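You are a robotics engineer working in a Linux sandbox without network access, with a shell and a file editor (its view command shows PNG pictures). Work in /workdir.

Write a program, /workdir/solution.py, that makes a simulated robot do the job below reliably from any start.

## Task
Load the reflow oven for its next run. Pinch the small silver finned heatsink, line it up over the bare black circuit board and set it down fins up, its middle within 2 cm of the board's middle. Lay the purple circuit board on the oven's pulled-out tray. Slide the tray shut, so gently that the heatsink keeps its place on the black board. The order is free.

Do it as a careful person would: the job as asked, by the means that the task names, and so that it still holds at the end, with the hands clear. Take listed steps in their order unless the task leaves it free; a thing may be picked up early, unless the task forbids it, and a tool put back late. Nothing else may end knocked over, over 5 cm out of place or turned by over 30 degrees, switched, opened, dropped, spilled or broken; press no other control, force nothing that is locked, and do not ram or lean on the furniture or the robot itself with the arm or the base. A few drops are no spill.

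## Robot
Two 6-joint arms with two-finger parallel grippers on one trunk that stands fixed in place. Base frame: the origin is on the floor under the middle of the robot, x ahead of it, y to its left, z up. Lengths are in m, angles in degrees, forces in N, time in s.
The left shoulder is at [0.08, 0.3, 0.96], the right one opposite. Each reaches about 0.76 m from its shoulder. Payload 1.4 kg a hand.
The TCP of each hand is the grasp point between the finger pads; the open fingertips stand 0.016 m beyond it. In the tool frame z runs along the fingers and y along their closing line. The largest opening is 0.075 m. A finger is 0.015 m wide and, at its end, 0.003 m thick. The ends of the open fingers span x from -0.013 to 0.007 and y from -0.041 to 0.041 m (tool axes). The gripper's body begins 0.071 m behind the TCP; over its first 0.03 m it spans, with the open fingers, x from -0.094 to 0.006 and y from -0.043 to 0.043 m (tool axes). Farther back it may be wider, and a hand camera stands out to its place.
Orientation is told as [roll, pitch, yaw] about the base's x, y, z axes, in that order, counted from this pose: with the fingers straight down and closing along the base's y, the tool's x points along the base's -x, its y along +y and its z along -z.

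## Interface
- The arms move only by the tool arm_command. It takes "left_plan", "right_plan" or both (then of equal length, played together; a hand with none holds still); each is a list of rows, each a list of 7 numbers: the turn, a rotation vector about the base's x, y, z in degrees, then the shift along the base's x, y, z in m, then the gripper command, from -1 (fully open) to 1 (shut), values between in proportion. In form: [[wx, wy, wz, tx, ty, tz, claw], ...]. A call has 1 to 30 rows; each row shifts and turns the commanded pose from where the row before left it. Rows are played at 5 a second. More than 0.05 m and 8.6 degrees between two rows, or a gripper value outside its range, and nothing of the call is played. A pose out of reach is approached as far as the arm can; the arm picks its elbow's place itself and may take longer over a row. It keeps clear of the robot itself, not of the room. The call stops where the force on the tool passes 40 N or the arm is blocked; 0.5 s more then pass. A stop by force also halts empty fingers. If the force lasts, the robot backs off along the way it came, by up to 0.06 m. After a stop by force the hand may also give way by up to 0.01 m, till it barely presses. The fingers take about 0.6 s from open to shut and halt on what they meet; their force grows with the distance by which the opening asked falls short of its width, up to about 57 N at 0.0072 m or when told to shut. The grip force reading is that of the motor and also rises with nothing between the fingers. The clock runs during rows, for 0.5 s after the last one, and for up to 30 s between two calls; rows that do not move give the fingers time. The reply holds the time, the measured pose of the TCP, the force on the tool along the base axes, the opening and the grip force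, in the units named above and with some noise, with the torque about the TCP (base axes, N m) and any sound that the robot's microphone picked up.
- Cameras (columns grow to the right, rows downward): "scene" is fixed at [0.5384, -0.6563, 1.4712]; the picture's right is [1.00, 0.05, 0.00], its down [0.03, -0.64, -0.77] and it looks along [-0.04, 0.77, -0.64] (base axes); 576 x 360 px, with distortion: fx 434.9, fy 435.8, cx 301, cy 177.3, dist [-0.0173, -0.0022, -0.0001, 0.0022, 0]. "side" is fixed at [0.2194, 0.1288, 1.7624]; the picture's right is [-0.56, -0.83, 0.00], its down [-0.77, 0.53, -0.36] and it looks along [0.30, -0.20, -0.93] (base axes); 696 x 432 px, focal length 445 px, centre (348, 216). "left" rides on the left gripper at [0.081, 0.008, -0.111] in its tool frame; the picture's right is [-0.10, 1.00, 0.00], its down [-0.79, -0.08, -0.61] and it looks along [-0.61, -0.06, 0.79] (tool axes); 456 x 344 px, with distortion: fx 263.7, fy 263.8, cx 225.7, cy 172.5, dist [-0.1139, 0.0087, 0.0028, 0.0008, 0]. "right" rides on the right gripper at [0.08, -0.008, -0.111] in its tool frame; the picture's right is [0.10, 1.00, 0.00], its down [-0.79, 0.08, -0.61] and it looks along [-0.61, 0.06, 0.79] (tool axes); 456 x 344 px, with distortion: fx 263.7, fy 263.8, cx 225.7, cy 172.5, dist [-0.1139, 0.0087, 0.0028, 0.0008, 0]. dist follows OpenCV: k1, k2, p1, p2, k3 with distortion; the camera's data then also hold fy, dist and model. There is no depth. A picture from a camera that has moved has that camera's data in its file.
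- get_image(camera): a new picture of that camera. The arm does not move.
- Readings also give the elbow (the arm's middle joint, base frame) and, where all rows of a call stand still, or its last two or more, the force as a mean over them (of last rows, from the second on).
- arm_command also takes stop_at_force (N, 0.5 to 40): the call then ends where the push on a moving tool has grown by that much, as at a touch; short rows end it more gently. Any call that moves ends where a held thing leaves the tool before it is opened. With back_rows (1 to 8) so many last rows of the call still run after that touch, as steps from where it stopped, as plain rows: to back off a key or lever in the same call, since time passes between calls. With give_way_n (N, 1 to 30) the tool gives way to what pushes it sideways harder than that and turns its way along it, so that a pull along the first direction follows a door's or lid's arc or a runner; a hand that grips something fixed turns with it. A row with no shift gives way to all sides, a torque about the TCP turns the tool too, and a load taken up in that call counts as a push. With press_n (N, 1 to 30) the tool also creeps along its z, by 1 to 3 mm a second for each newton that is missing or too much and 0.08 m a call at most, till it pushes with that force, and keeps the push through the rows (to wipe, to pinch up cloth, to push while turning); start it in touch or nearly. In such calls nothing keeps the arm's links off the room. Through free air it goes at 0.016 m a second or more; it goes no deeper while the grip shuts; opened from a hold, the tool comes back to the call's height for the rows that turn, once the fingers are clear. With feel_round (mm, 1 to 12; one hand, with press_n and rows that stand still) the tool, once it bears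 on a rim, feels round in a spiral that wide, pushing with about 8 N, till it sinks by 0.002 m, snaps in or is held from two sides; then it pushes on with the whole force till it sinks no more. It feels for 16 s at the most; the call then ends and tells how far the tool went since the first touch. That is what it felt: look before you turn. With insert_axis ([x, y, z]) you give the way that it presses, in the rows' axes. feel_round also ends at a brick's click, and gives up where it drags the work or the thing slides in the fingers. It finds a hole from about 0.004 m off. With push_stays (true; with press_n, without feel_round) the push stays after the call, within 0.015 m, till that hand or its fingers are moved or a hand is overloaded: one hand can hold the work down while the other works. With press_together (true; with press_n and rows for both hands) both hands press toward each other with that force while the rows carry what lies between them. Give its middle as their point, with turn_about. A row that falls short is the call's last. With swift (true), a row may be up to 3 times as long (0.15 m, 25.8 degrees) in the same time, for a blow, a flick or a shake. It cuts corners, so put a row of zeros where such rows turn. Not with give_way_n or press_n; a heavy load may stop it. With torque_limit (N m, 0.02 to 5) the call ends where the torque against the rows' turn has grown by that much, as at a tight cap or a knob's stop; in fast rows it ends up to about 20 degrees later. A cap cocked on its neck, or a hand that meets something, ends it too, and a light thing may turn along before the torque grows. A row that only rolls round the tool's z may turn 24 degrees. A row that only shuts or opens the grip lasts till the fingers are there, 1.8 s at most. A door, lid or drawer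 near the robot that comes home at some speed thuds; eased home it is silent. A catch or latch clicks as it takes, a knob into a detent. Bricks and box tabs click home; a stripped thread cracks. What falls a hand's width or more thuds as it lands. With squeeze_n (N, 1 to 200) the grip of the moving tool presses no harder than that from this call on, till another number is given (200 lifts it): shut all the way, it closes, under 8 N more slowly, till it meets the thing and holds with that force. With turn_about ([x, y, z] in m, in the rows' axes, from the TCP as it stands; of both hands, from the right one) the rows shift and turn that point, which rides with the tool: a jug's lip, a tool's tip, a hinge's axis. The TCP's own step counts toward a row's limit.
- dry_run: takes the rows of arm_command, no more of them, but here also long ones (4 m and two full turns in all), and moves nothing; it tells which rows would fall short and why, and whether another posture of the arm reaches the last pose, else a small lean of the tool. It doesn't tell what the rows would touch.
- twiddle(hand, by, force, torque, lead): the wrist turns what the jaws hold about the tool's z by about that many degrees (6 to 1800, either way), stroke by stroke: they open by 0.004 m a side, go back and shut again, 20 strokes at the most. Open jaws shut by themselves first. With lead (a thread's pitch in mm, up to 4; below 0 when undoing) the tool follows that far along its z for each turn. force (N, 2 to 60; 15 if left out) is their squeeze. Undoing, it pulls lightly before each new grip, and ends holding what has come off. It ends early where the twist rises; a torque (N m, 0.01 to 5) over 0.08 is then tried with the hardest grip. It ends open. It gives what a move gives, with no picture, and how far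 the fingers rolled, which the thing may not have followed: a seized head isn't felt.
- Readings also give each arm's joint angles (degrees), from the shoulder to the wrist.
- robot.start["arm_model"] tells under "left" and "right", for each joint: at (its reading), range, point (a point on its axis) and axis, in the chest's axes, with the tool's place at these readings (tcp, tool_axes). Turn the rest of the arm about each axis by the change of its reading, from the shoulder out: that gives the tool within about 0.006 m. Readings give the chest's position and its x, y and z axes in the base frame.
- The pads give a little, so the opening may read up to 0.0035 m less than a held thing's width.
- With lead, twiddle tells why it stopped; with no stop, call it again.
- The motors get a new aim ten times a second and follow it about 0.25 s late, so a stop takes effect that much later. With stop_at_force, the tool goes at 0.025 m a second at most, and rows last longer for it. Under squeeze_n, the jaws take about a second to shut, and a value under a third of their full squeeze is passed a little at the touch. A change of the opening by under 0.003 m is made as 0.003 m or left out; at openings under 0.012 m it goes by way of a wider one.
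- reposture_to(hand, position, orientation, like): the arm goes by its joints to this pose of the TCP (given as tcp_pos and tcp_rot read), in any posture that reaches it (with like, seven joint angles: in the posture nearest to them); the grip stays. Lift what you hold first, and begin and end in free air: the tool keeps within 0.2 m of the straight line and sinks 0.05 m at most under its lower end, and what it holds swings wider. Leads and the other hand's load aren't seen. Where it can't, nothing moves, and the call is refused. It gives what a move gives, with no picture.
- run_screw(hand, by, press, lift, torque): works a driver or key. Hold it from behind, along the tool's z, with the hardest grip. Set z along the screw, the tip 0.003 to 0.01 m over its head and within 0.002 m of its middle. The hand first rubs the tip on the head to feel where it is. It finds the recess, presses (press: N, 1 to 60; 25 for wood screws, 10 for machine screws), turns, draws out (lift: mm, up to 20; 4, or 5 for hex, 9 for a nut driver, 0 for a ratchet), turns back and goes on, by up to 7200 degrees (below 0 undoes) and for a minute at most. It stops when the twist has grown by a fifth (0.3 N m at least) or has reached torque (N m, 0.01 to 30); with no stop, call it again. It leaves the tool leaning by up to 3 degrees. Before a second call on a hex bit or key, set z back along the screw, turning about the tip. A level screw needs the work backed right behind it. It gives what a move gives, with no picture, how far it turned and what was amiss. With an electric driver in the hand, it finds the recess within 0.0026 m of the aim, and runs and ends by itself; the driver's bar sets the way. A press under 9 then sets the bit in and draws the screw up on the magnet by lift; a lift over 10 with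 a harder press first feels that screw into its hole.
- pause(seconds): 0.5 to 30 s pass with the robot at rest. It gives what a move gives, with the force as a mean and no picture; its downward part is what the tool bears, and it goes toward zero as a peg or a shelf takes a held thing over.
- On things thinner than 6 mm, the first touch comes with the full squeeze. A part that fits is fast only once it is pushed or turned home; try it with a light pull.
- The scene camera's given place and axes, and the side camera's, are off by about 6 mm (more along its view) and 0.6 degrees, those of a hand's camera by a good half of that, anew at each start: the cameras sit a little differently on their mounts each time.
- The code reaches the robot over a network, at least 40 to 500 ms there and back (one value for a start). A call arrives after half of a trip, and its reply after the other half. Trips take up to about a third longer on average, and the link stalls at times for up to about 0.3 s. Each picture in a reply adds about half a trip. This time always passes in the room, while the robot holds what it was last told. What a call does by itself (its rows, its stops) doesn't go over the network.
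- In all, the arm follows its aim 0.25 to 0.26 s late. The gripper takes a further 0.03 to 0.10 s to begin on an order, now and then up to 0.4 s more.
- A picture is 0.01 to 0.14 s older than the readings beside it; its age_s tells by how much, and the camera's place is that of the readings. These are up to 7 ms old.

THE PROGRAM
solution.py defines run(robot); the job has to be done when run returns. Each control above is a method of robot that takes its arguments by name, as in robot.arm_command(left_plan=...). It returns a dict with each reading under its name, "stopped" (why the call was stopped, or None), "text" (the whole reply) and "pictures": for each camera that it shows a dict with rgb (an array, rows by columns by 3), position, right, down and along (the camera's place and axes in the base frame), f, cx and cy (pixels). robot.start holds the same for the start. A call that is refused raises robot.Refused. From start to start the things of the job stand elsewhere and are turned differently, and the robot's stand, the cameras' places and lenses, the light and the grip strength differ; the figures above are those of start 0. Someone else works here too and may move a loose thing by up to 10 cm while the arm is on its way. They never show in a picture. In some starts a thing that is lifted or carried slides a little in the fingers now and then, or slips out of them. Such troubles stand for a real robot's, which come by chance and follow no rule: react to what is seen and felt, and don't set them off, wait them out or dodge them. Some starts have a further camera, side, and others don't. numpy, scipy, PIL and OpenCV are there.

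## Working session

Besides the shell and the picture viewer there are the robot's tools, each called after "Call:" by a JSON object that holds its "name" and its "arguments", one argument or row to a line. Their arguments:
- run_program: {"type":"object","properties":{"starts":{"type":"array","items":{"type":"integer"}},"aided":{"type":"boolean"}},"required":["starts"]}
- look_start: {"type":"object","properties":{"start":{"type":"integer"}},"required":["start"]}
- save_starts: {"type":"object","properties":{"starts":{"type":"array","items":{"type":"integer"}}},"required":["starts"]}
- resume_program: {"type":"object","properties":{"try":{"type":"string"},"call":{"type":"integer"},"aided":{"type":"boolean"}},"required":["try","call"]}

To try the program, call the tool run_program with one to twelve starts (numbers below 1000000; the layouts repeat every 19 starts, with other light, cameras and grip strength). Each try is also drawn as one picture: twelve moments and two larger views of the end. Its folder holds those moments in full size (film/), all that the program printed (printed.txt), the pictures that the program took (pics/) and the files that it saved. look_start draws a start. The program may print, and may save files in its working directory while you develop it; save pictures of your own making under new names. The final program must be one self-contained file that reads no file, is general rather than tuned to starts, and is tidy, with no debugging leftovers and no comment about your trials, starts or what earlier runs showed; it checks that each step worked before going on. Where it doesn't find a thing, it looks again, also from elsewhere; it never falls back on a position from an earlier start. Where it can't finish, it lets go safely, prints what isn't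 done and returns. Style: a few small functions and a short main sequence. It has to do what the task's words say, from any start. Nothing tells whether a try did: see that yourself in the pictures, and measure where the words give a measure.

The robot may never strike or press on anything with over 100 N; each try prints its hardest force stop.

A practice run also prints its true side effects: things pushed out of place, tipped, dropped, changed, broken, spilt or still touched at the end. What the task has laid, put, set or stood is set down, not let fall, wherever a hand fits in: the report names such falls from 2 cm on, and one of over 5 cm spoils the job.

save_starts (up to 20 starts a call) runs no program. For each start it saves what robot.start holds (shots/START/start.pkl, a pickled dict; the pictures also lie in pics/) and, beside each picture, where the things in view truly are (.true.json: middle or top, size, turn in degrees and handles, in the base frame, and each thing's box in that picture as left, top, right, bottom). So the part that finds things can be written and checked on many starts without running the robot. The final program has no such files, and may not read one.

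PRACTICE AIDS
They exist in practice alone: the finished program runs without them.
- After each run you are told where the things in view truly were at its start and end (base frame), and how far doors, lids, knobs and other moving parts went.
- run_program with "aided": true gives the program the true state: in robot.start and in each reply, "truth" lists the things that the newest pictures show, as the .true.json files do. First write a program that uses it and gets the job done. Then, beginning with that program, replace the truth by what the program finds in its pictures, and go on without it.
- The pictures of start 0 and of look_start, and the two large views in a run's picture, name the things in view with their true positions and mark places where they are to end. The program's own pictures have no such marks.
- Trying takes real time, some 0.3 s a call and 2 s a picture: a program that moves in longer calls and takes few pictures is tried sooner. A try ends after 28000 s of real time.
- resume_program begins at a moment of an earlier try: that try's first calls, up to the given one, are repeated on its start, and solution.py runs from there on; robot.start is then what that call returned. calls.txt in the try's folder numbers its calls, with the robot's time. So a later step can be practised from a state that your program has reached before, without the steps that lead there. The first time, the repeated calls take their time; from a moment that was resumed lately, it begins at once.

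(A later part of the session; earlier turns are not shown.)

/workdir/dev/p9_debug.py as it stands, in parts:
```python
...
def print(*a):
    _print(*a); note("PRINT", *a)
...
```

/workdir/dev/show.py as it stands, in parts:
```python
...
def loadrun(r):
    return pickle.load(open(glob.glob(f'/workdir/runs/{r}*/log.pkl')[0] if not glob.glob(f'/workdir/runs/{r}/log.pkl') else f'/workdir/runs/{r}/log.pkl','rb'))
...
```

```bash
cd /workdir/dev; cat p9_debug.py; cat ed.py; cat show.py
```

```text
# ---------------------------------------------------------------- development only
import pickle, time, traceback
np.set_printoptions(suppress=True, linewidth=200, precision=3)
LOG, NOTES, T = [], [], {}
def note(*a):
    NOTES.append(f"[{len(LOG)}] " + " ".join(str(x) for x in a))
def mm(v): return np.round(np.asarray(v) * 1000).astype(int)
def ps(p): return f"{mm(p[:3])}{np.round(p[3:]).astype(int)}"
class Spy:
    def __init__(s, robot):
        s.robot, s.start, s.Refused = robot, dict(robot.start), robot.Refused
        if HIDE_SIDE: s.start["pictures"] = {k: v for k, v in s.start["pictures"].items() if k != "side"}
        LOG.append(("start", {}, dict(s.start))); s.truth(s.start)
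    def truth(s, r):
        for t in r.get("truth", []) or []: T[t["name"]] = t
    def __getattr__(s, n):
        def call(**kw):
            r = getattr(s.robot, n)(**kw); LOG.append((n, kw, dict(r))); s.truth(r)
            if r.get("stopped"): note("STOPPED", r["stopped"])
            for k in r:
                if "out of reach" in k or "sound" in k or "heard" in k: note("!!", k, r[k])
            return r
        return call
VIEWS = []
def wrapfn(obj, name, after):
    f = getattr(obj, name) if not isinstance(obj, dict) else obj[name]
    def g(*a, **k):
        r = f(*a, **k); after(r, *a, **k); return r
    obj.__setitem__(name, g) if isinstance(obj, dict) else setattr(obj, name, g)
G = globals()
def _reg(r, v, boxes, pivot, doubt):
    VIEWS[-1] = r[0]
    note("  reg", v.registered, v.fit[0], "/", v.fit[1], f"chi{v.fit[2]:.0f}", mm(r[1][:3]), np.degrees(r[1][3:]).round(1), "sd", (np.sqrt(np.diag(r[2]))[:3] * 1000).round(1))
wrapfn(View, "register", _reg)
def _mask(r, cell, view, owner=None):
    view.call = len(LOG) - 1; VIEWS.append(view); view.slid = cell.slid
wrapfn(Cell, "mask_arms", _mask)
SEARCHES = []
def tru(name):
    tn = {"heatsink": "heatsink", "black board": "bare bus board", "purple board": "lighting board"}.get(name)
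    if tn in T and "reflow oven tray" in T0:
        return "true " + ps(np.r_[np.array(T[tn]["centre"]) - np.array(T0["reflow oven tray"]["top"]) * [1, 1, 0], T[tn]["yaw"]])
    return ""
def _search(r, views, marks, zone, level, *a, **k):
    name = next((p.name for p in CELL[0].parts if p.marks is marks), "?") if CELL else "cell"
    second = next((q for p, q in r if np.linalg.norm(p[:2] - r[0][0][:2]) > 0.025), 0); r = r[0]
    SEARCHES.append((name, [getattr(v, "call", -1) for v in views], zone, level, r))
    if (len(views) > 1 or zone[0][1] - zone[0][0] > 0.1) and (r[1] > 0.3 or name == "black board"):
        note("  search", name[:5], len(views), "views", ps(r[0]), f"q{r[1]:.2f} next{second:.2f}", tru(name))
wrapfn(G, "search", _search)
FITS = []
wrapfn(View, "measure", lambda r, v, *a: FITS.append(r))
def _measure(r, hand, part, view):
    m, t, q = max(FITS[-2:], key=lambda f: f[2]); d = np.linalg.norm(m - view.eye)
    note("  measure", part.name[:5], r, f"q{q:.2f} dep{np.degrees(np.arcsin((view.eye[2] - m[2]) / d)):.0f} d{d * 100:.0f} moved", mm(np.r_[part.place[:2], part.place[2] + part.details[0][0]] - m), np.degrees(t[:2]).round(1), ps(part.place), tru(part.name))
wrapfn(G, "measure", _measure)
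_print = print
def print(*a):
    _print(*a); note("PRINT", *a)
CELL, T0 = [], {}
wrapfn(G, "find_cell", lambda r, robot: (CELL.append(r), T0.update(T)))
wrapfn(G, "choose_transfer", lambda t, *a: note("plan", t.hand.name, t.part.name, "base" if t.base else "free", "head", t.grip.heading, t.settings, f"cost {t.cost:.2f}", "gaps", mm(t.gaps(t.pick_poses(t.settings), t.grip.opening).min()), mm(t.gaps(t.put_poses(t.settings), t.grip.release).min())))
GAPS = []
wrapfn(Hand, "glide", lambda r, h, s, e, skip, speed: GAPS.append(h.gaps(h.pose, h.opening, skip)[:-1].min()))
wrapfn(Hand, "travel", lambda r, h, goal, *a, **k: (note("travel", h.name, ps(goal), "off", ps(h.pose - goal), "least", mm(min(GAPS))), GAPS.clear()))
wrapfn(G, "lift", lambda r, h, part: note("lift", ps(h.pose), ps(part.place), tru(part.name)))
wrapfn(Hand, "creep", lambda r, h, goal, way, *a, **k: note("creep", h.name, way, "off", ps(h.pose - goal), "wound", mm(r)))
wrapfn(G, "lower", lambda r, h, pose, above, depth: note("lower", h.name, ps(pose), "off", ps(h.pose - pose)))
wrapfn(Hand, "set_opening", lambda r, h, o, **k: note("opening", h.name, mm(o), "->", mm(h.opening)))
HIDE_SIDE = False
_run = run
def run(robot):
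    t0 = time.process_time()
    try:
        _run(Spy(robot))
    except Exception:
        note(traceback.format_exc()); print(traceback.format_exc()[-400:])
    note("END", *[n[:5] + " " + tru(n) for n in ("heatsink", "black board", "purple board")])
    print("calls", len(LOG), "cpu", round(time.process_time() - t0))
    open("notes.txt", "w").write("\n".join(NOTES) + "\n")
    pickle.dump(dict(log=LOG, searches=SEARCHES, origin=(CELL[0].origin, CELL[0].turn) if CELL else None,
                     views={v.call: (v.eye, v.axes, np.packbits(v.free > 0.5), v.slid, v.registered) for v in VIEWS}), open("log.pkl", "wb"))
def sub(fn,a,b,new):
    s=open(fn).read(); i=s.index(a); j=s.index(b,i) if b else len(s); open(fn,'w').write(s[:i]+new+s[j:])
def rep(fn,a,b):
    s=open(fn).read(); assert a in s,a; open(fn,'w').write(s.replace(a,b))
import lib, sys, pickle, glob, os
from sol import *
def loadrun(r):
    return pickle.load(open(glob.glob(f'/workdir/runs/{r}*/log.pkl')[0] if not glob.glob(f'/workdir/runs/{r}/log.pkl') else f'/workdir/runs/{r}/log.pkl','rb'))
def getview(L,i):
    n,kw,r=L['log'][i]; p=r['pictures'][kw['camera']]; eye,axes,free,slid,reg=L['views'][i]
    v=View(p,eye,axes); v.free=np.unpackbits(free)[:v.free.size].reshape(v.free.shape).astype(np.float32); v.registered=reg; v.slid=slid; v.rgb=p['rgb']; v.cam=kw['camera']; return v
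def marksof(slid):
    st=[slid,0,0]; return LANDMARKS+OVEN_FRONT+[(np.add(l,st),np.add(h,st),t) for l,h,t in(PANEL,TRAY,WINDOW)]
def draw(L,i,sc=1.4,v=None):
    v=v or getview(L,i); im=v.rgb.copy(); m=v.free<.5; im[m]=(im[m]*.6+np.array([90,0,0])*.4+20).astype(np.uint8)
    im=cv2.resize(im,None,fx=sc,fy=sc,interpolation=cv2.INTER_CUBIC)
    B=marksof(v.slid); P=outline(B,v.eye)[0]
    def dot(uv,c,r=1.5):
        for u in uv:
            if abs(u).max()<3000: cv2.circle(im,tuple(np.round(((u+.5)*sc-.5)*16).astype(int).tolist()),int(r*16),c,-1,cv2.LINE_AA,4)
    dot(v.project(P),(255,0,0)); 
    parts={p.name:p for p in (make_heatsink(),*make_boards())}
    for name,calls,zone,level,(pl,q) in L['searches']:
        if i in calls and name in parts:
            p=parts[name]; z=p.size[2] if name=='heatsink' else .0016
            c=pl[:3]+turn_z(np.array([[-1,-1,0],[1,-1,0],[1,1,0],[-1,1,0]])*np.array(p.size)/2+[0,0,z],pl[3]); uv=(v.project(c)+.5)*sc-.5
            if abs(uv).max()<3000:
                cv2.polylines(im,[np.round(uv*16).astype(np.int32)],True,(255,255,0) if q>.45 else (255,0,255),1,cv2.LINE_AA,4)
                cv2.putText(im,f'{name[0]}{q:.2f}',tuple(uv[0].astype(int).tolist()),0,.4,(255,255,0),1,cv2.LINE_AA)
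    return lib.label(im,f'{i} {v.cam} {v.registered}')
if __name__=='__main__':
    ims=[]
    for a in sys.argv[1:]:
        r,idx=a.split(':'); L=loadrun(r); ims+=[draw(L,int(i)-1) for i in idx.split(',')]
    lib.save('a',lib.tile(ims,3 if len(ims)>4 else 2))
```

Call:
{"name": "run_program", "arguments": {
  "starts": [13,5,0,7,2,3],
  "aided": true
}}

```text
start 13: the program ran to its end; ended at 324 s after 230 calls; force stops 0; side effects: none; picture: runs/008_start13/film.png
truly, at the start (base frame, m): heatsink middle [0.513, -0.324, 0.861], turned -30.0 degrees; bare bus board middle [0.677, 0.024, 0.887], turned -117.0 degrees; lighting board middle [0.604, 0.242, 0.857], turned -59.0 degrees; reflow oven tray top [0.64, 0.05, 0.886], turned -90.0 degrees; reflow oven drawer middle [0.595, 0.05, 0.899], slid to 0.2 (shut 0.0, open 0.2); stencil printer lid middle [0.653, 0.47, 0.884], turned to -0.0 degrees (shut 0.0, open 100.0); crimper lever middle [0.603, -0.6, 1.033], turned to -38.0 degrees (shut -38.0, open 2.0); stencil squeegee middle [0.669, 0.54, 0.913], slid to 0.0 (shut 0.0, open 0.14); inspection microscope save button middle [0.705, -0.39, 0.883], slid to -0.0 (shut 0.0, open 0.003); silicone mat middle [0.57, -0.88, 0.852], turned -90.0 degrees
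truly, at the end (base frame, m): reflow oven drawer middle [0.795, 0.05, 0.899], slid to 0.0 (shut 0.0, open 0.2); crimper lever middle [0.603, -0.6, 1.033], turned to -38.0 degrees (shut -38.0, open 2.0); stencil printer lid middle [0.653, 0.47, 0.884], turned to -0.0 degrees (shut 0.0, open 100.0)
truly, parts that move: reflow oven drawer slides from 0 (shut) to 200 (open) mm: 200 at the start, -0 to 200 on the way, 0 at the end; stencil printer lid turns from 0 (shut) to 100 (open) degrees: -0 at the start, -0 to -0 on the way, -0 at the end; crimper lever turns from -38 (shut) to 2 (open) degrees: -38 at the start, -38 to -38 on the way, -38 at the end; stencil squeegee slides from 0 (shut) to 140 (open) mm: 0 at the start, 0 to 0 on the way, 0 at the end; inspection microscope save button slides from 0 (shut) to 3 (open) mm: -0 at the start, -0 to -0 on the way, -0 at the end; inspection microscope  switch turns from -7 (shut) to 7 (open) degrees: -7 at the start, -7 to -7 on the way, -7 at the end; reflow oven start button slides from 0 (shut) to 3 (open) mm: -0 at the start, -0 to -0 on the way, -0 at the end; reflow oven power switch turns from -7 (shut) to 7 (open) degrees: -7 at the start, -7 to -7 on the way, -7 at the end
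Looking again: the heatsink is not where it seemed to be.
Done.
calls 231 cpu 31

start 5: the program ran to its end; ended at 623 s after 477 calls; force stops 0; side effects: none; picture: runs/008_start5/film.png
truly, at the start (base frame, m): heatsink middle [0.594, -0.4, 0.861], turned -85.0 degrees; bare bus board middle [0.633, -0.056, 0.887], turned 158.0 degrees; lighting board middle [0.568, 0.14, 0.857], turned -139.0 degrees; reflow oven tray top [0.59, -0.05, 0.886], turned -90.0 degrees; reflow oven drawer middle [0.545, -0.05, 0.899], slid to 0.2 (shut 0.0, open 0.2); stencil printer lid middle [0.603, 0.37, 0.884], turned to -0.0 degrees (shut 0.0, open 100.0); stencil squeegee middle [0.619, 0.44, 0.913], slid to 0.0 (shut 0.0, open 0.14); crimper lever middle [0.553, -0.7, 1.033], turned to -38.0 degrees (shut -38.0, open 2.0); inspection microscope save button middle [0.655, -0.49, 0.883], slid to -0.0 (shut 0.0, open 0.003); inspection microscope  switch middle [0.665, -0.362, 0.885], turned to -7.0 degrees (shut -7.0, open 7.0)
truly, at the end (base frame, m): reflow oven drawer middle [0.745, -0.05, 0.899], slid to 0.0 (shut 0.0, open 0.2); stencil printer lid middle [0.603, 0.37, 0.884], turned to -0.0 degrees (shut 0.0, open 100.0); stencil squeegee middle [0.619, 0.44, 0.913], slid to 0.0 (shut 0.0, open 0.14); inspection microscope  switch middle [0.665, -0.362, 0.885], turned to -7.0 degrees (shut -7.0, open 7.0); inspection microscope save button middle [0.655, -0.49, 0.883], slid to -0.0 (shut 0.0, open 0.003); reflow oven power switch middle [0.684, -0.17, 1.022], turned to -7.0 degrees (shut -7.0, open 7.0)
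truly, parts that move: reflow oven drawer slides from 0 (shut) to 200 (open) mm: 200 at the start, -0 to 200 on the way, 0 at the end; stencil printer lid turns from 0 (shut) to 100 (open) degrees: -0 at the start, -0 to -0 on the way, -0 at the end; stencil squeegee slides from 0 (shut) to 140 (open) mm: 0 at the start, 0 to 0 on the way, 0 at the end; crimper lever turns from -38 (shut) to 2 (open) degrees: -38 at the start, -38 to -38 on the way, -38 at the end; inspection microscope save button slides from 0 (shut) to 3 (open) mm: -0 at the start, -0 to -0 on the way, -0 at the end; inspection microscope  switch turns from -7 (shut) to 7 (open) degrees: -7 at the start, -7 to -7 on the way, -7 at the end; reflow oven power switch turns from -7 (shut) to 7 (open) degrees: -7 at the start, -7 to -7 on the way, -7 at the end; reflow oven start button slides from 0 (shut) to 3 (open) mm: -0 at the start, -0 to -0 on the way, -0 at the end
Looking again: the right hand was held up on its way.
Looking again: the right hand was held up on its way.
Looking again: no hand can get at the heatsink.
Looking again: the heatsink is not where it seemed to be.
Done.
calls 478 cpu 57

start 0: the program ran to its end; ended at 328 s after 222 calls; force stops 0; side effects: none; picture: runs/008_start0/film.png
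truly, at the start (base frame, m): heatsink middle [0.617, -0.248, 0.861], turned 110.0 degrees; bare bus board middle [0.683, -0.096, 0.887], turned 153.0 degrees; lighting board middle [0.479, 0.145, 0.857], turned -171.0 degrees; reflow oven tray top [0.64, -0.05, 0.886], turned -90.0 degrees; reflow oven drawer middle [0.595, -0.05, 0.899], slid to 0.2 (shut 0.0, open 0.2); stencil printer lid middle [0.653, 0.37, 0.884], turned to -0.0 degrees (shut 0.0, open 100.0); stencil squeegee middle [0.669, 0.44, 0.913], slid to 0.0 (shut 0.0, open 0.14); inspection microscope  switch middle [0.715, -0.362, 0.885], turned to -7.0 degrees (shut -7.0, open 7.0); inspection microscope save button middle [0.705, -0.49, 0.883], slid to -0.0 (shut 0.0, open 0.003); reflow oven power switch middle [0.734, -0.17, 1.022], turned to -7.0 degrees (shut -7.0, open 7.0); reflow oven start button middle [0.736, -0.1, 1.022], slid to -0.0 (shut 0.0, open 0.003); inspection microscope middle [0.8, -0.43, 1.015], turned -90.0 degrees
truly, at the end (base frame, m): reflow oven drawer middle [0.795, -0.05, 0.899], slid to 0.0 (shut 0.0, open 0.2); stencil printer lid middle [0.653, 0.37, 0.884], turned to -0.0 degrees (shut 0.0, open 100.0); stencil squeegee middle [0.669, 0.44, 0.913], slid to 0.0 (shut 0.0, open 0.14)
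truly, parts that move: reflow oven drawer slides from 0 (shut) to 200 (open) mm: 200 at the start, -0 to 200 on the way, 0 at the end; stencil printer lid turns from 0 (shut) to 100 (open) degrees: -0 at the start, -0 to -0 on the way, -0 at the end; stencil squeegee slides from 0 (shut) to 140 (open) mm: 0 at the start, 0 to 0 on the way, 0 at the end; inspection microscope  switch turns from -7 (shut) to 7 (open) degrees: -7 at the start, -7 to -7 on the way, -7 at the end; inspection microscope save button slides from 0 (shut) to 3 (open) mm: -0 at the start, -0 to -0 on the way, -0 at the end; reflow oven power switch turns from -7 (shut) to 7 (open) degrees: -7 at the start, -7 to -7 on the way, -7 at the end; reflow oven start button slides from 0 (shut) to 3 (open) mm: -0 at the start, -0 to -0 on the way, -0 at the end; crimper lever turns from -38 (shut) to 2 (open) degrees: -38 at the start, -38 to -38 on the way, -38 at the end
Done.
calls 223 cpu 21

start 7: the program ran to its end; ended at 281 s after 198 calls; force stops 0; side effects: none; picture: runs/008_start7/film.png
truly, at the start (base frame, m): heatsink middle [0.45, -0.327, 0.861], turned 17.0 degrees; bare bus board middle [0.559, 0.056, 0.887], turned -3.0 degrees; lighting board middle [0.46, 0.316, 0.857], turned -91.0 degrees; reflow oven tray top [0.59, 0.05, 0.886], turned -90.0 degrees; reflow oven drawer middle [0.545, 0.05, 0.899], slid to 0.2 (shut 0.0, open 0.2); stencil printer lid middle [0.603, 0.47, 0.884], turned to -0.0 degrees (shut 0.0, open 100.0); stencil squeegee middle [0.619, 0.54, 0.913], slid to 0.0 (shut 0.0, open 0.14); crimper lever middle [0.553, -0.6, 1.033], turned to -38.0 degrees (shut -38.0, open 2.0); reflow oven start button middle [0.686, 0.0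, 1.022], slid to -0.0 (shut 0.0, open 0.003); inspection microscope  switch middle [0.665, -0.262, 0.885], turned to -7.0 degrees (shut -7.0, open 7.0)
truly, at the end (base frame, m): reflow oven drawer middle [0.745, 0.05, 0.899], slid to 0.0 (shut 0.0, open 0.2); crimper lever middle [0.553, -0.6, 1.033], turned to -38.0 degrees (shut -38.0, open 2.0); stencil printer lid middle [0.603, 0.47, 0.884], turned to -0.0 degrees (shut 0.0, open 100.0); inspection microscope save button middle [0.655, -0.39, 0.883], slid to -0.0 (shut 0.0, open 0.003); stencil squeegee middle [0.619, 0.54, 0.913], slid to 0.0 (shut 0.0, open 0.14); inspection microscope  switch middle [0.665, -0.262, 0.885], turned to -7.0 degrees (shut -7.0, open 7.0)
truly, parts that move: reflow oven drawer slides from 0 (shut) to 200 (open) mm: 200 at the start, -0 to 200 on the way, 0 at the end; stencil printer lid turns from 0 (shut) to 100 (open) degrees: -0 at the start, -0 to -0 on the way, -0 at the end; stencil squeegee slides from 0 (shut) to 140 (open) mm: 0 at the start, 0 to 0 on the way, 0 at the end; crimper lever turns from -38 (shut) to 2 (open) degrees: -38 at the start, -38 to -38 on the way, -38 at the end; reflow oven start button slides from 0 (shut) to 3 (open) mm: -0 at the start, -0 to -0 on the way, -0 at the end; inspection microscope  switch turns from -7 (shut) to 7 (open) degrees: -7 at the start, -7 to -7 on the way, -7 at the end; inspection microscope save button slides from 0 (shut) to 3 (open) mm: -0 at the start, -0 to -0 on the way, -0 at the end; reflow oven power switch turns from -7 (shut) to 7 (open) degrees: -7 at the start, -7 to -7 on the way, -7 at the end
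Done.
calls 199 cpu 19

start 2: the program ran to its end; ended at 365 s after 245 calls; force stops 0; side effects: none; picture: runs/008_start2/film.png
truly, at the start (base frame, m): heatsink middle [0.584, -0.181, 0.861], turned 63.0 degrees; bare bus board middle [0.609, 0.025, 0.887], turned 119.0 degrees; lighting board middle [0.437, 0.262, 0.857], turned 112.0 degrees; reflow oven tray top [0.59, 0.0, 0.886], turned -90.0 degrees; reflow oven drawer middle [0.545, 0.0, 0.899], slid to 0.2 (shut 0.0, open 0.2); stencil printer lid middle [0.603, 0.42, 0.884], turned to -0.0 degrees (shut 0.0, open 100.0); inspection microscope  switch middle [0.665, -0.312, 0.885], turned to -7.0 degrees (shut -7.0, open 7.0); stencil squeegee middle [0.619, 0.49, 0.913], slid to 0.0 (shut 0.0, open 0.14); inspection microscope save button middle [0.655, -0.44, 0.883], slid to -0.0 (shut 0.0, open 0.003); reflow oven power switch middle [0.684, -0.12, 1.022], turned to -7.0 degrees (shut -7.0, open 7.0); inspection microscope middle [0.75, -0.38, 1.015], turned -90.0 degrees; reflow oven start button middle [0.686, -0.05, 1.022], slid to -0.0 (shut 0.0, open 0.003); microscope head middle [0.762, -0.38, 1.072], slid to 0.0 (shut 0.0, open 0.03)
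truly, at the end (base frame, m): reflow oven drawer middle [0.745, 0.0, 0.899], slid to 0.0 (shut 0.0, open 0.2); stencil printer lid middle [0.603, 0.42, 0.884], turned to -0.0 degrees (shut 0.0, open 100.0); stencil squeegee middle [0.619, 0.49, 0.913], slid to 0.0 (shut 0.0, open 0.14); inspection microscope  switch middle [0.665, -0.312, 0.885], turned to -7.0 degrees (shut -7.0, open 7.0); inspection microscope save button middle [0.655, -0.44, 0.883], slid to -0.0 (shut 0.0, open 0.003); crimper lever middle [0.553, -0.65, 1.033], turned to -38.0 degrees (shut -38.0, open 2.0); reflow oven power switch middle [0.684, -0.12, 1.022], turned to -7.0 degrees (shut -7.0, open 7.0)
truly, parts that move: reflow oven drawer slides from 0 (shut) to 200 (open) mm: 200 at the start, -0 to 200 on the way, 0 at the end; stencil printer lid turns from 0 (shut) to 100 (open) degrees: -0 at the start, -0 to -0 on the way, -0 at the end; inspection microscope  switch turns from -7 (shut) to 7 (open) degrees: -7 at the start, -7 to -7 on the way, -7 at the end; stencil squeegee slides from 0 (shut) to 140 (open) mm: 0 at the start, 0 to 0 on the way, 0 at the end; inspection microscope save button slides from 0 (shut) to 3 (open) mm: -0 at the start, -0 to -0 on the way, -0 at the end; reflow oven power switch turns from -7 (shut) to 7 (open) degrees: -7 at the start, -7 to -7 on the way, -7 at the end; reflow oven start button slides from 0 (shut) to 3 (open) mm: -0 at the start, -0 to -0 on the way, -0 at the end; microscope head slides from 0 (shut) to 30 (open) mm: 0 at the start, 0 to 0 on the way, 0 at the end
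Done.
calls 246 cpu 24

start 3: the program ran to its end; ended at 328 s after 203 calls; force stops 0; side effects: none; picture: runs/008_start3/film.png
truly, at the start (base frame, m): heatsink middle [0.455, -0.339, 0.861], turned 133.0 degrees; bare bus board middle [0.577, 0.017, 0.887], turned 112.0 degrees; lighting board middle [0.433, 0.238, 0.857], turned -47.0 degrees; reflow oven tray top [0.59, 0.0, 0.886], turned -90.0 degrees; reflow oven drawer middle [0.545, 0.0, 0.899], slid to 0.2 (shut 0.0, open 0.2); stencil printer lid middle [0.603, 0.42, 0.884], turned to -0.0 degrees (shut 0.0, open 100.0); stencil squeegee middle [0.619, 0.49, 0.913], slid to 0.0 (shut 0.0, open 0.14); crimper lever middle [0.553, -0.65, 1.033], turned to -38.0 degrees (shut -38.0, open 2.0); inspection microscope save button middle [0.655, -0.44, 0.883], slid to -0.0 (shut 0.0, open 0.003); inspection microscope  switch middle [0.665, -0.312, 0.885], turned to -7.0 degrees (shut -7.0, open 7.0); silicone mat middle [0.52, -0.93, 0.852], turned -90.0 degrees
truly, at the end (base frame, m): reflow oven drawer middle [0.745, 0.0, 0.899], slid to 0.0 (shut 0.0, open 0.2); stencil printer lid middle [0.603, 0.42, 0.884], turned to -0.0 degrees (shut 0.0, open 100.0); stencil squeegee middle [0.619, 0.49, 0.913], slid to 0.0 (shut 0.0, open 0.14); inspection microscope  switch middle [0.665, -0.312, 0.885], turned to -7.0 degrees (shut -7.0, open 7.0); inspection microscope save button middle [0.655, -0.44, 0.883], slid to -0.0 (shut 0.0, open 0.003); crimper lever middle [0.553, -0.65, 1.033], turned to -38.0 degrees (shut -38.0, open 2.0); reflow oven power switch middle [0.684, -0.12, 1.022], turned to -7.0 degrees (shut -7.0, open 7.0)
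truly, parts that move: reflow oven drawer slides from 0 (shut) to 200 (open) mm: 200 at the start, -0 to 200 on the way, 0 at the end; stencil printer lid turns from 0 (shut) to 100 (open) degrees: -0 at the start, -0 to -0 on the way, -0 at the end; stencil squeegee slides from 0 (shut) to 140 (open) mm: 0 at the start, 0 to 0 on the way, 0 at the end; crimper lever turns from -38 (shut) to 2 (open) degrees: -38 at the start, -38 to -38 on the way, -38 at the end; inspection microscope save button slides from 0 (shut) to 3 (open) mm: -0 at the start, -0 to -0 on the way, -0 at the end; inspection microscope  switch turns from -7 (shut) to 7 (open) degrees: -7 at the start, -7 to -7 on the way, -7 at the end; reflow oven start button slides from 0 (shut) to 3 (open) mm: -0 at the start, -0 to -0 on the way, -0 at the end; reflow oven power switch turns from -7 (shut) to 7 (open) degrees: -7 at the start, -7 to -7 on the way, -7 at the end
Done.
calls 204 cpu 20
```

```bash
cd /workdir/runs; for d in 008_*; do echo $d; grep -E "END|PRINT|!!|STOPPED" $d/notes.txt | cut -c1-220; done
```

```text
008_start0
[207] !! heard thud
[223] PRINT Done.
[223] END heats true [243 -51 899][127] black true [243 -46 887][153] purpl true [191  70 893][-134]
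[223] PRINT calls 223 cpu 21
008_start13
[96] PRINT Looking again: the heatsink is not where it seemed to be.
[215] !! heard thud
[231] PRINT Done.
[231] END heats true [242 -26 899][57] black true [237 -26 887][-117] purpl true [179  87 893][-6]
[231] PRINT calls 231 cpu 31
008_start2
[246] PRINT Done.
[246] END heats true [226  26 899][56] black true [219  25 887][119] purpl true [227 -79 893][21]
[246] PRINT calls 246 cpu 24
008_start3
[204] PRINT Done.
[204] END heats true [198  18 899][-113] black true [187  17 887][113] purpl true [175 -92 893][-157]
[204] PRINT calls 204 cpu 20
008_start5
[136] PRINT Looking again: the right hand was held up on its way.
[232] PRINT Looking again: the right hand was held up on its way.
[391] PRINT Looking again: no hand can get at the heatsink.
[399] PRINT Looking again: the heatsink is not where it seemed to be.
[478] PRINT Done.
[478] END heats true [238  -6 899][-46] black true [243  -6 887][158] purpl true [174  71 893][-136]
[478] PRINT calls 478 cpu 57
008_start7
[71] !! left hand out of reach, approached as far as the arm can row 1 (row 1: the arm can't take that pose from this posture; short by 0.0 m and 5.0 degrees)
[199] PRINT Done.
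[199] END heats true [174   9 899][14] black true [169   6 887][-3] purpl true [171  93 893][-6]
[199] PRINT calls 199 cpu 19
```

```bash
cd /workdir/runs; grep -vE "reg |creep|opening" 008_start5/notes.txt | cut -c1-200 | sed -n 15,110p
```

```text
[48] travel left [-25 126 946][-45  35   1] off [-2  0  0][0 0 0] least 3
[49]   measure black False q0.00 dep21 d30 moved [0 0 0] [0. 0.] [ 43  -6 886][158] true [ 43  -6 887][158]
[51]   search black 2 views [ 41  -6 886][157] q0.46 next0.15 true [ 43  -6 887][158]
[65] lower left [ -6 108 906][-45  35   1] off [ 2 -2  2][0 1 0]
[78] travel left [-312  374 1050][ 0 20  0] off [1 2 2][0 1 0] least 21
[82]   search purpl 4 views [-27  72 886][-136] q0.46 next0.20 true [-26  71 893][-136]
[82]   search heats 4 views [ 43   9 886][65] q0.34 next0.25 true [   4 -350  861][-85]
[82]   search heats 4 views [   5 -349  850][94] q0.70 next0.46 true [   4 -350  861][-85]
[82]   search black 4 views [ 43  -6 886][158] q0.50 next0.20 true [ 43  -6 887][158]
[82] plan right heatsink base head 270 [ 1.801  0.006 50.086  0.496 -0.006 -0.    45.253  4.501 -5.7    0.186] cost 3.01 gaps 15 7
[85] travel right [ -25 -351  939][ 7 32  0] off [2 1 3][0 1 0] least 55
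[86]   measure heats True q1.00 dep39 d21 moved [ 1  0 -2] [0.2 0.4] [   5 -350  850][95] true [   4 -350  861][-85]
[89] travel right [ -29 -354  913][ 7 50  0] off [0 0 1][0 0 0] least 30
[90]   measure heats True q0.97 dep16 d18 moved [ 2  1 -2] [0.1 0.1] [   4 -350  850][94] true [   4 -350  861][-85]
[100] lower right [ -10 -352  873][ 6 50  0] off [ 1  0 -1][0 0 0]
[110] lift [ -19 -350  914][ 6 49  0] [  -1 -350  850][94] true [  -5 -349  903][-84]
[119] travel right [-19 -30 982][33 40  0] off [ 2  0 -1][0 0 0] least 26
[120]   measure black True q0.96 dep31 d23 moved [ 0  4 -4] [-0.2 -0.6] [ 44  -9 886][157] true [ 43  -6 887][158]
[136] PRINT Looking again: the right hand was held up on its way.
[150] travel right [ -35 -354  913][ 6 50  0] off [0 0 3][0 0 0] least 5
[163] lower right [ -15 -352  873][ 6 50  0] off [ 2 -1 -7][0 1 0]
[175] travel right [-310 -286 1050][ 0 20  0] off [-4 -1 -4][ 0 -1  1] least 46
[179]   search purpl 4 views [-27  72 886][-136] q0.46 next0.20 true [-26  71 893][-136]
[179]   search heats 4 views [ 43   8 886][66] q0.33 next0.25 true [   2 -353  861][-83]
[179]   search heats 4 views [   2 -352  850][98] q0.72 next0.45 true [   2 -353  861][-83]
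[179]   search black 4 views [ 43  -6 886][158] q0.50 next0.20 true [ 43  -6 887][158]
[179] plan right heatsink base head 270 [ 1.787  0.008 49.202  0.354 -0.007 -0.    45.34   5.218 -5.461  0.192] cost 3.01 gaps 15 7
[182] travel right [ -29 -358  941][ 8 33  0] off [ 4 -1  3][ 0  1 -1] least 56
[183]   measure heats True q1.00 dep39 d21 moved [ 1  0 -2] [-0.   0.3] [   3 -353  850][97] true [   2 -353  861][-83]
[186] travel right [ -27 -357  913][ 9 49  0] off [ 1 -1  0][0 0 0] least 28
[187]   measure heats True q0.96 dep18 d18 moved [ 3  1 -2] [ 0.3 -0. ] [   2 -353  850][97] true [   2 -353  861][-83]
[197] lower right [ -14 -355  873][ 9 49  0] off [ 0  0 -1][0 0 0]
[207] lift [ -22 -354  915][ 9 48  0] [  -3 -353  850][97] true [  -6 -353  904][-81]
[219] travel right [-18 -27 982][32 40  0] off [0 0 0][0 0 0] least 26
[220]   measure black True q0.97 dep32 d23 moved [ 1  4 -4] [-0.7 -0.3] [ 44  -9 886][157] true [ 43  -6 887][158]
[232] PRINT Looking again: the right hand was held up on its way.
[254] travel right [ -33 -358  913][ 9 49  0] off [-2  0  6][0 1 0] least 4
[265] lower right [ -19 -355  873][ 9 49  0] off [ 2 -1 -5][0 1 0]
[277] travel right [-310 -286 1050][ 0 20  0] off [ 0  2 -2][0 0 0] least 39
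[281]   search purpl 4 views [-27  72 886][-136] q0.46 next0.20 true [-26  71 893][-136]
[281]   search heats 4 views [ 43   8 886][66] q0.34 next0.25 true [   1 -358  861][-80]
[281]   search heats 4 views [   2 -358  850][99] q0.72 next0.45 true [   1 -358  861][-80]
[281]   search black 4 views [ 44  -6 886][158] q0.50 next0.20 true [ 43  -6 887][158]
[281] plan right heatsink base head 270 [ 1.211  0.007 48.478  0.243 -0.008  0.    46.052  5.814 -5.53   0.228] cost 3.03 gaps 16 7
[284] travel right [ -29 -363  940][ 8 32  0] off [3 0 4][0 1 0] least 57
[285]   measure heats True q1.00 dep39 d21 moved [ 1  0 -2] [-0.   0.5] [   2 -358  850][99] true [   1 -358  861][-80]
[289] travel right [ -22 -362  913][11 48  0] off [0 0 1][0 0 0] least 29
[290]   measure heats True q0.98 dep19 d17 moved [ 2  1 -2] [0. 0.] [   1 -358  850][99] true [   1 -358  861][-80]
[300] lower right [ -13 -361  873][11 48  0] off [ 0  0 -1][0 0 0]
[313] lift [ -23 -360  916][11 47  1] [  -4 -358  850][99] true [  -8 -357  906][-80]
[324] travel right [-16 -35 983][34 40  0] off [ 0 -1  0][0 0 0] least 24
[325]   measure black True q0.96 dep32 d23 moved [ 0  3 -4] [-0.5 -0.6] [ 45  -8 886][157] true [ 43  -6 887][158]
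[346] travel right [ 21 -25 950][45 54 -5] off [0 0 2][0 1 0] least 6
[347]   measure black True q0.94 dep21 d18 moved [ 2  4 -3] [-0.4 -0.6] [ 44  -8 886][157] true [ 43  -6 887][158]
[358] lower right [ 26 -19 910][45 54 -5] off [ 2  1 -1][ 0  1 -1]
[387] travel right [-310 -286 1050][ 0 20  0] off [ 1 -3 -5][-1 -1  0] least 6
[391]   search purpl 4 views [-27  72 886][-136] q0.46 next0.20 true [-26  71 893][-136]
[391]   search heats 4 views [-58 312 850][4] q0.45 next0.40 true [ 38  -6 899][-46]
[391]   search black 4 views [ 43  -6 886][159] q0.31 next0.20 true [ 43  -6 887][158]
[391] PRINT Looking again: no hand can get at the heatsink.
[395]   search purpl 4 views [-27  72 886][-136] q0.46 next0.20 true [-26  71 893][-136]
[395]   search heats 4 views [-58 311 850][4] q0.45 next0.40 true [ 38  -6 899][-46]
[395]   search black 4 views [ 44  -7 886][158] q0.31 next0.20 true [ 43  -6 887][158]
[395] plan left heatsink base head 90 [-12.102   0.009  35.573   0.     -0.007   0.    -49.574  10.      4.561   0.47 ] cost 8.08 gaps 0 8
[398] travel left [-106  288  945][55 30  0] off [ 2 -1  3][0 0 0] least 51
[399]   measure heats False q0.39 dep38 d25 moved [ -7 -16  21] [0.9 0.1] [-58 311 850][4] true [ 38  -6 899][-46]
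[399] PRINT Looking again: the heatsink is not where it seemed to be.
[402] travel left [-312  374 1050][ 0 20  0] off [-2 -1 -1][ 0 -1  0] least 57
[406]   search purpl 4 views [-27  72 886][-136] q0.46 next0.20 true [-26  71 893][-136]
[406]   search heats 4 views [-57 311 850][4] q0.44 next0.38 true [ 38  -6 899][-46]
[409] travel left [-149  272  974][-23  27   0] off [-2  1  1][1 0 0] least 57
[410]   search heats 1 views [-55 319 850][2] q0.49 next0.32 true [ 38  -6 899][-46]
[413] travel left [-163  428  964][-8 31  0] off [-5 -1  2][0 0 0] least 57
[414]   search heats 1 views [-61 145 886][126] q0.39 next0.31 true [ 38  -6 899][-46]
[414]   search heats 1 views [-53 520 850][1] q0.44 next0.33 true [ 38  -6 899][-46]
[417] travel left [-312  374 1050][ 0 20  0] off [-1 -1  1][0 0 0] least 57
[420] travel right [ -76   -8 1024][41 38  0] off [1 0 1][0 1 0] least 40
[421]   search heats 1 views [ 47  -4 886][135] q0.52 next0.39 true [ 38  -6 899][-46]
[421]   search heats 1 views [ 97 315 850][161] q0.37 next0.23 true [ 38  -6 899][-46]
[421]   search black 4 views [ 44  -7 886][157] q0.31 next0.20 true [ 43  -6 887][158]
[424] travel right [-310 -286 1050][ 0 20  0] off [-4 -3 -4][ 0 -1  0] least 45
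[427] travel left [-175  102  951][-6 79  0] off [ 1 -1  0][0 0 0] least 36
[474] travel left [-312  374 1050][ 0 20  0] off [-1  0  1][0 0 0] least 37
[478]   search ? 4 views [198   1   0][0] q0.69 next0.16 
[478] PRINT Done.
[478] END heats true [238  -6 899][-46] black true [243  -6 887][158] purpl true [174  71 893][-136]
[478] PRINT calls 478 cpu 57
```

```bash
cd /workdir/dev; cat > calls.py <<'E'
import sys; from show import *
L=loadrun(sys.argv[1]); o,turn=L['origin']; a,b=int(sys.argv[2]),int(sys.argv[3])
np.set_printoptions(suppress=True,linewidth=220)
prev={}
for i,(n,kw,r) in enumerate(L['log'][:b]):
    for h in('left','right'):
        if h+'_tcp_pos' in r:
            p=(np.array(r[h+'_tcp_pos'])-o)@turn
            if i>=a-1 and h+'_plan' in kw:
                rows=np.array(kw[h+'_plan']); 
                print(i+1,h[0],len(rows),'cmd',np.round(rows[:,3:6].sum(0)*1000).astype(int),np.round(rows[:,:3].sum(0)).astype(int),'moved',np.round((p-prev[h])*1000).astype(int),'at',np.round(p*1000).astype(int),np.round(r[h+'_tcp_rot']).astype(int),'F',np.round(r[h+'_contact_force']).astype(int),'op',r[h+'_opening'],r.get('stopped') or '')
            prev[h]=p
    if i>=a-1 and n!='arm_command': print(i+1,n,kw)
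E
python calls.py 008_start5 119 152; python show.py 008_start5:120,347,388,389,390,391,421
```

```text
119 r 4 cmd [-3 29  5] [0 0 2] moved [-1 29  4] at [-21 -35 974] [ -1 -38  33] F [-8 -3 -4] op 0.0493 
120 get_image {'camera': 'right'}
121 r 4 cmd [8 4 2] [ 1 -3  4] moved [8 4 1] at [-14 -31 975] [ -3 -40  38] F [0 0 0] op 0.0493 
122 r 4 cmd [8 3 2] [ 2 -3  5] moved [ 7  4 -2] at [ -7 -27 972] [ -3 -43  44] F [0 2 0] op 0.0493 
123 r 3 cmd [ 8 -4  4] [ 0 -2  1] moved [ 8 -5  4] at [  1 -32 977] [ -5 -44  47] F [-1  0  1] op 0.0493 
124 r 3 cmd [ 7 -3 -1] [ 0 -2  2] moved [ 6 -3  3] at [  8 -34 980] [ -6 -46  50] F [-7 -2 -2] op 0.0493 
125 r 3 cmd [  4   1 -12] [ 1 -2  0] moved [  5   1 -14] at [ 13 -33 966] [ -7 -47  50] F [4 1 2] op 0.0493 
126 r 2 cmd [-2  0  3] [0 0 0] moved [-1  0 -4] at [ 12 -33 962] [ -7 -47  51] F [11  4  1] op 0.0493 
127 r 2 cmd [-1 -1  6] [0 0 0] moved [ 0 -1  0] at [ 12 -34 962] [ -7 -47  51] F [2 2 0] op 0.0493 
128 r 2 cmd [0 0 6] [0 0 0] moved [-2  0  3] at [ 10 -34 965] [ -7 -47  50] F [ 0  0 -3] op 0.0493 
129 r 2 cmd [ 4  1 -4] [ 1 -2  0] moved [6 1 2] at [ 16 -32 968] [ -9 -49  52] F [7 2 2] op 0.0493 
130 r 2 cmd [-2  0 -7] [0 1 0] moved [-1  0 -1] at [ 15 -32 967] [ -9 -49  52] F [6 3 2] op 0.0493 
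131 r 2 cmd [-1  0 -6] [0 1 0] moved [0 0 0] at [ 15 -32 966] [ -9 -49  52] F [6 3 3] op 0.0493 
132 r 2 cmd [-1  0 -5] [0 1 0] moved [0 0 0] at [ 15 -32 966] [ -9 -49  52] F [2 2 2] op 0.0493 
133 r 2 cmd [  2   0 -13] [ 0 -1  0] moved [0 0 3] at [ 15 -32 969] [-10 -51  53] F [0 0 8] op 0.0493 
134 r 3 cmd [  2   0 -16] [0 1 0] moved [ 0  0 -1] at [ 15 -32 969] [-10 -51  53] F [-6 -1  9] op 0.0493 
135 r 3 cmd [  1   0 -15] [0 1 0] moved [ 0  0 -1] at [ 15 -32 968] [-10 -51  53] F [-6 -1 14] op 0.0493 
136 r 5 cmd [-5 -1 43] [ 0 -1  0] moved [-5 -2 -3] at [ 10 -34 964] [ -8 -48  51] F [-9 -2 -2] op 0.0493 
137 r 3 cmd [ -4 -15   6] [-1  2  0] moved [ -4 -15  -2] at [  5 -49 962] [ -6 -46  50] F [-5 -1 -3] op 0.0493 
138 r 2 cmd [1 0 8] [ 0 -1  0] moved [2 0 8] at [  7 -49 970] [ -7 -46  50] F [1 1 1] op 0.0493 
139 r 3 cmd [ -5 -16   6] [-1  2  0] moved [ -3 -15   5] at [  4 -64 976] [ -5 -45  49] F [-1 -1 -1] op 0.0493 
140 r 2 cmd [ -2 -12  -2] [ 0  0 -1] moved [ -2 -12  -8] at [  2 -76 968] [ -5 -44  48] F [5 1 0] op 0.0493 
141 r 2 cmd [-1  0  6] [ 0 -1  0] moved [-1  0  5] at [  1 -76 973] [ -5 -44  48] F [6 2 0] op 0.0493 
142 r 2 cmd [  0 -12  -2] [ 0  0 -1] moved [  0 -13  -2] at [  1 -89 971] [ -5 -44  47] F [7 2 2] op 0.0493 
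143 r 2 cmd [ -1 -11  -2] [ 0  0 -1] moved [  0 -10  -1] at [  0 -99 970] [ -5 -44  46] F [6 2 0] op 0.0493 
144 r 2 cmd [ -1 -13  -3] [ 0  0 -1] moved [ -2 -13  -4] at [  -2 -112  966] [ -4 -44  45] F [6 2 1] op 0.0493 
145 r 5 cmd [ -3 -47  -9] [ 0  1 -3] moved [ -1 -46  -8] at [  -3 -158  958] [ -4 -44  42] F [5 2 0] op 0.0493 
146 r 4 cmd [ -6 -26  -7] [ 0  0 -4] moved [ -7 -27  -6] at [ -10 -185  952] [ -4 -44  38] F [-2  1 -2] op 0.0493 
147 r 4 cmd [ -3 -24  -7] [ 0  0 -4] moved [ -3 -22  -7] at [ -13 -207  945] [ -3 -45  34] F [6 0 0] op 0.0493 
148 r 4 cmd [ -4 -27  -6] [ 0 -1 -4] moved [ -4 -25  -7] at [ -17 -233  938] [ -4 -46  30] F [6 0 0] op 0.0493 
149 r 4 cmd [ -4 -27  -5] [ 0  0 -4] moved [ -4 -27  -5] at [ -21 -260  933] [ -4 -46  26] F [5 0 0] op 0.0493 
150 r 11 cmd [ -17 -101  -24] [  1  -3 -16] moved [ -17 -101  -20] at [ -38 -361  912] [ -4 -49  10] F [ 3 -2  1] op 0.0493 
151 r 2 cmd [ 0  0 -3] [0 0 0] moved [ 0  0 -1] at [ -39 -361  911] [ -4 -49  10] F [0 1 0] op 0.0493 
152 r 4 cmd [ 12   1 -24] [0 0 0] moved [  8   0 -22] at [ -30 -361  889] [ -3 -49  10] F [-5  1  0] op 0.0493 
```

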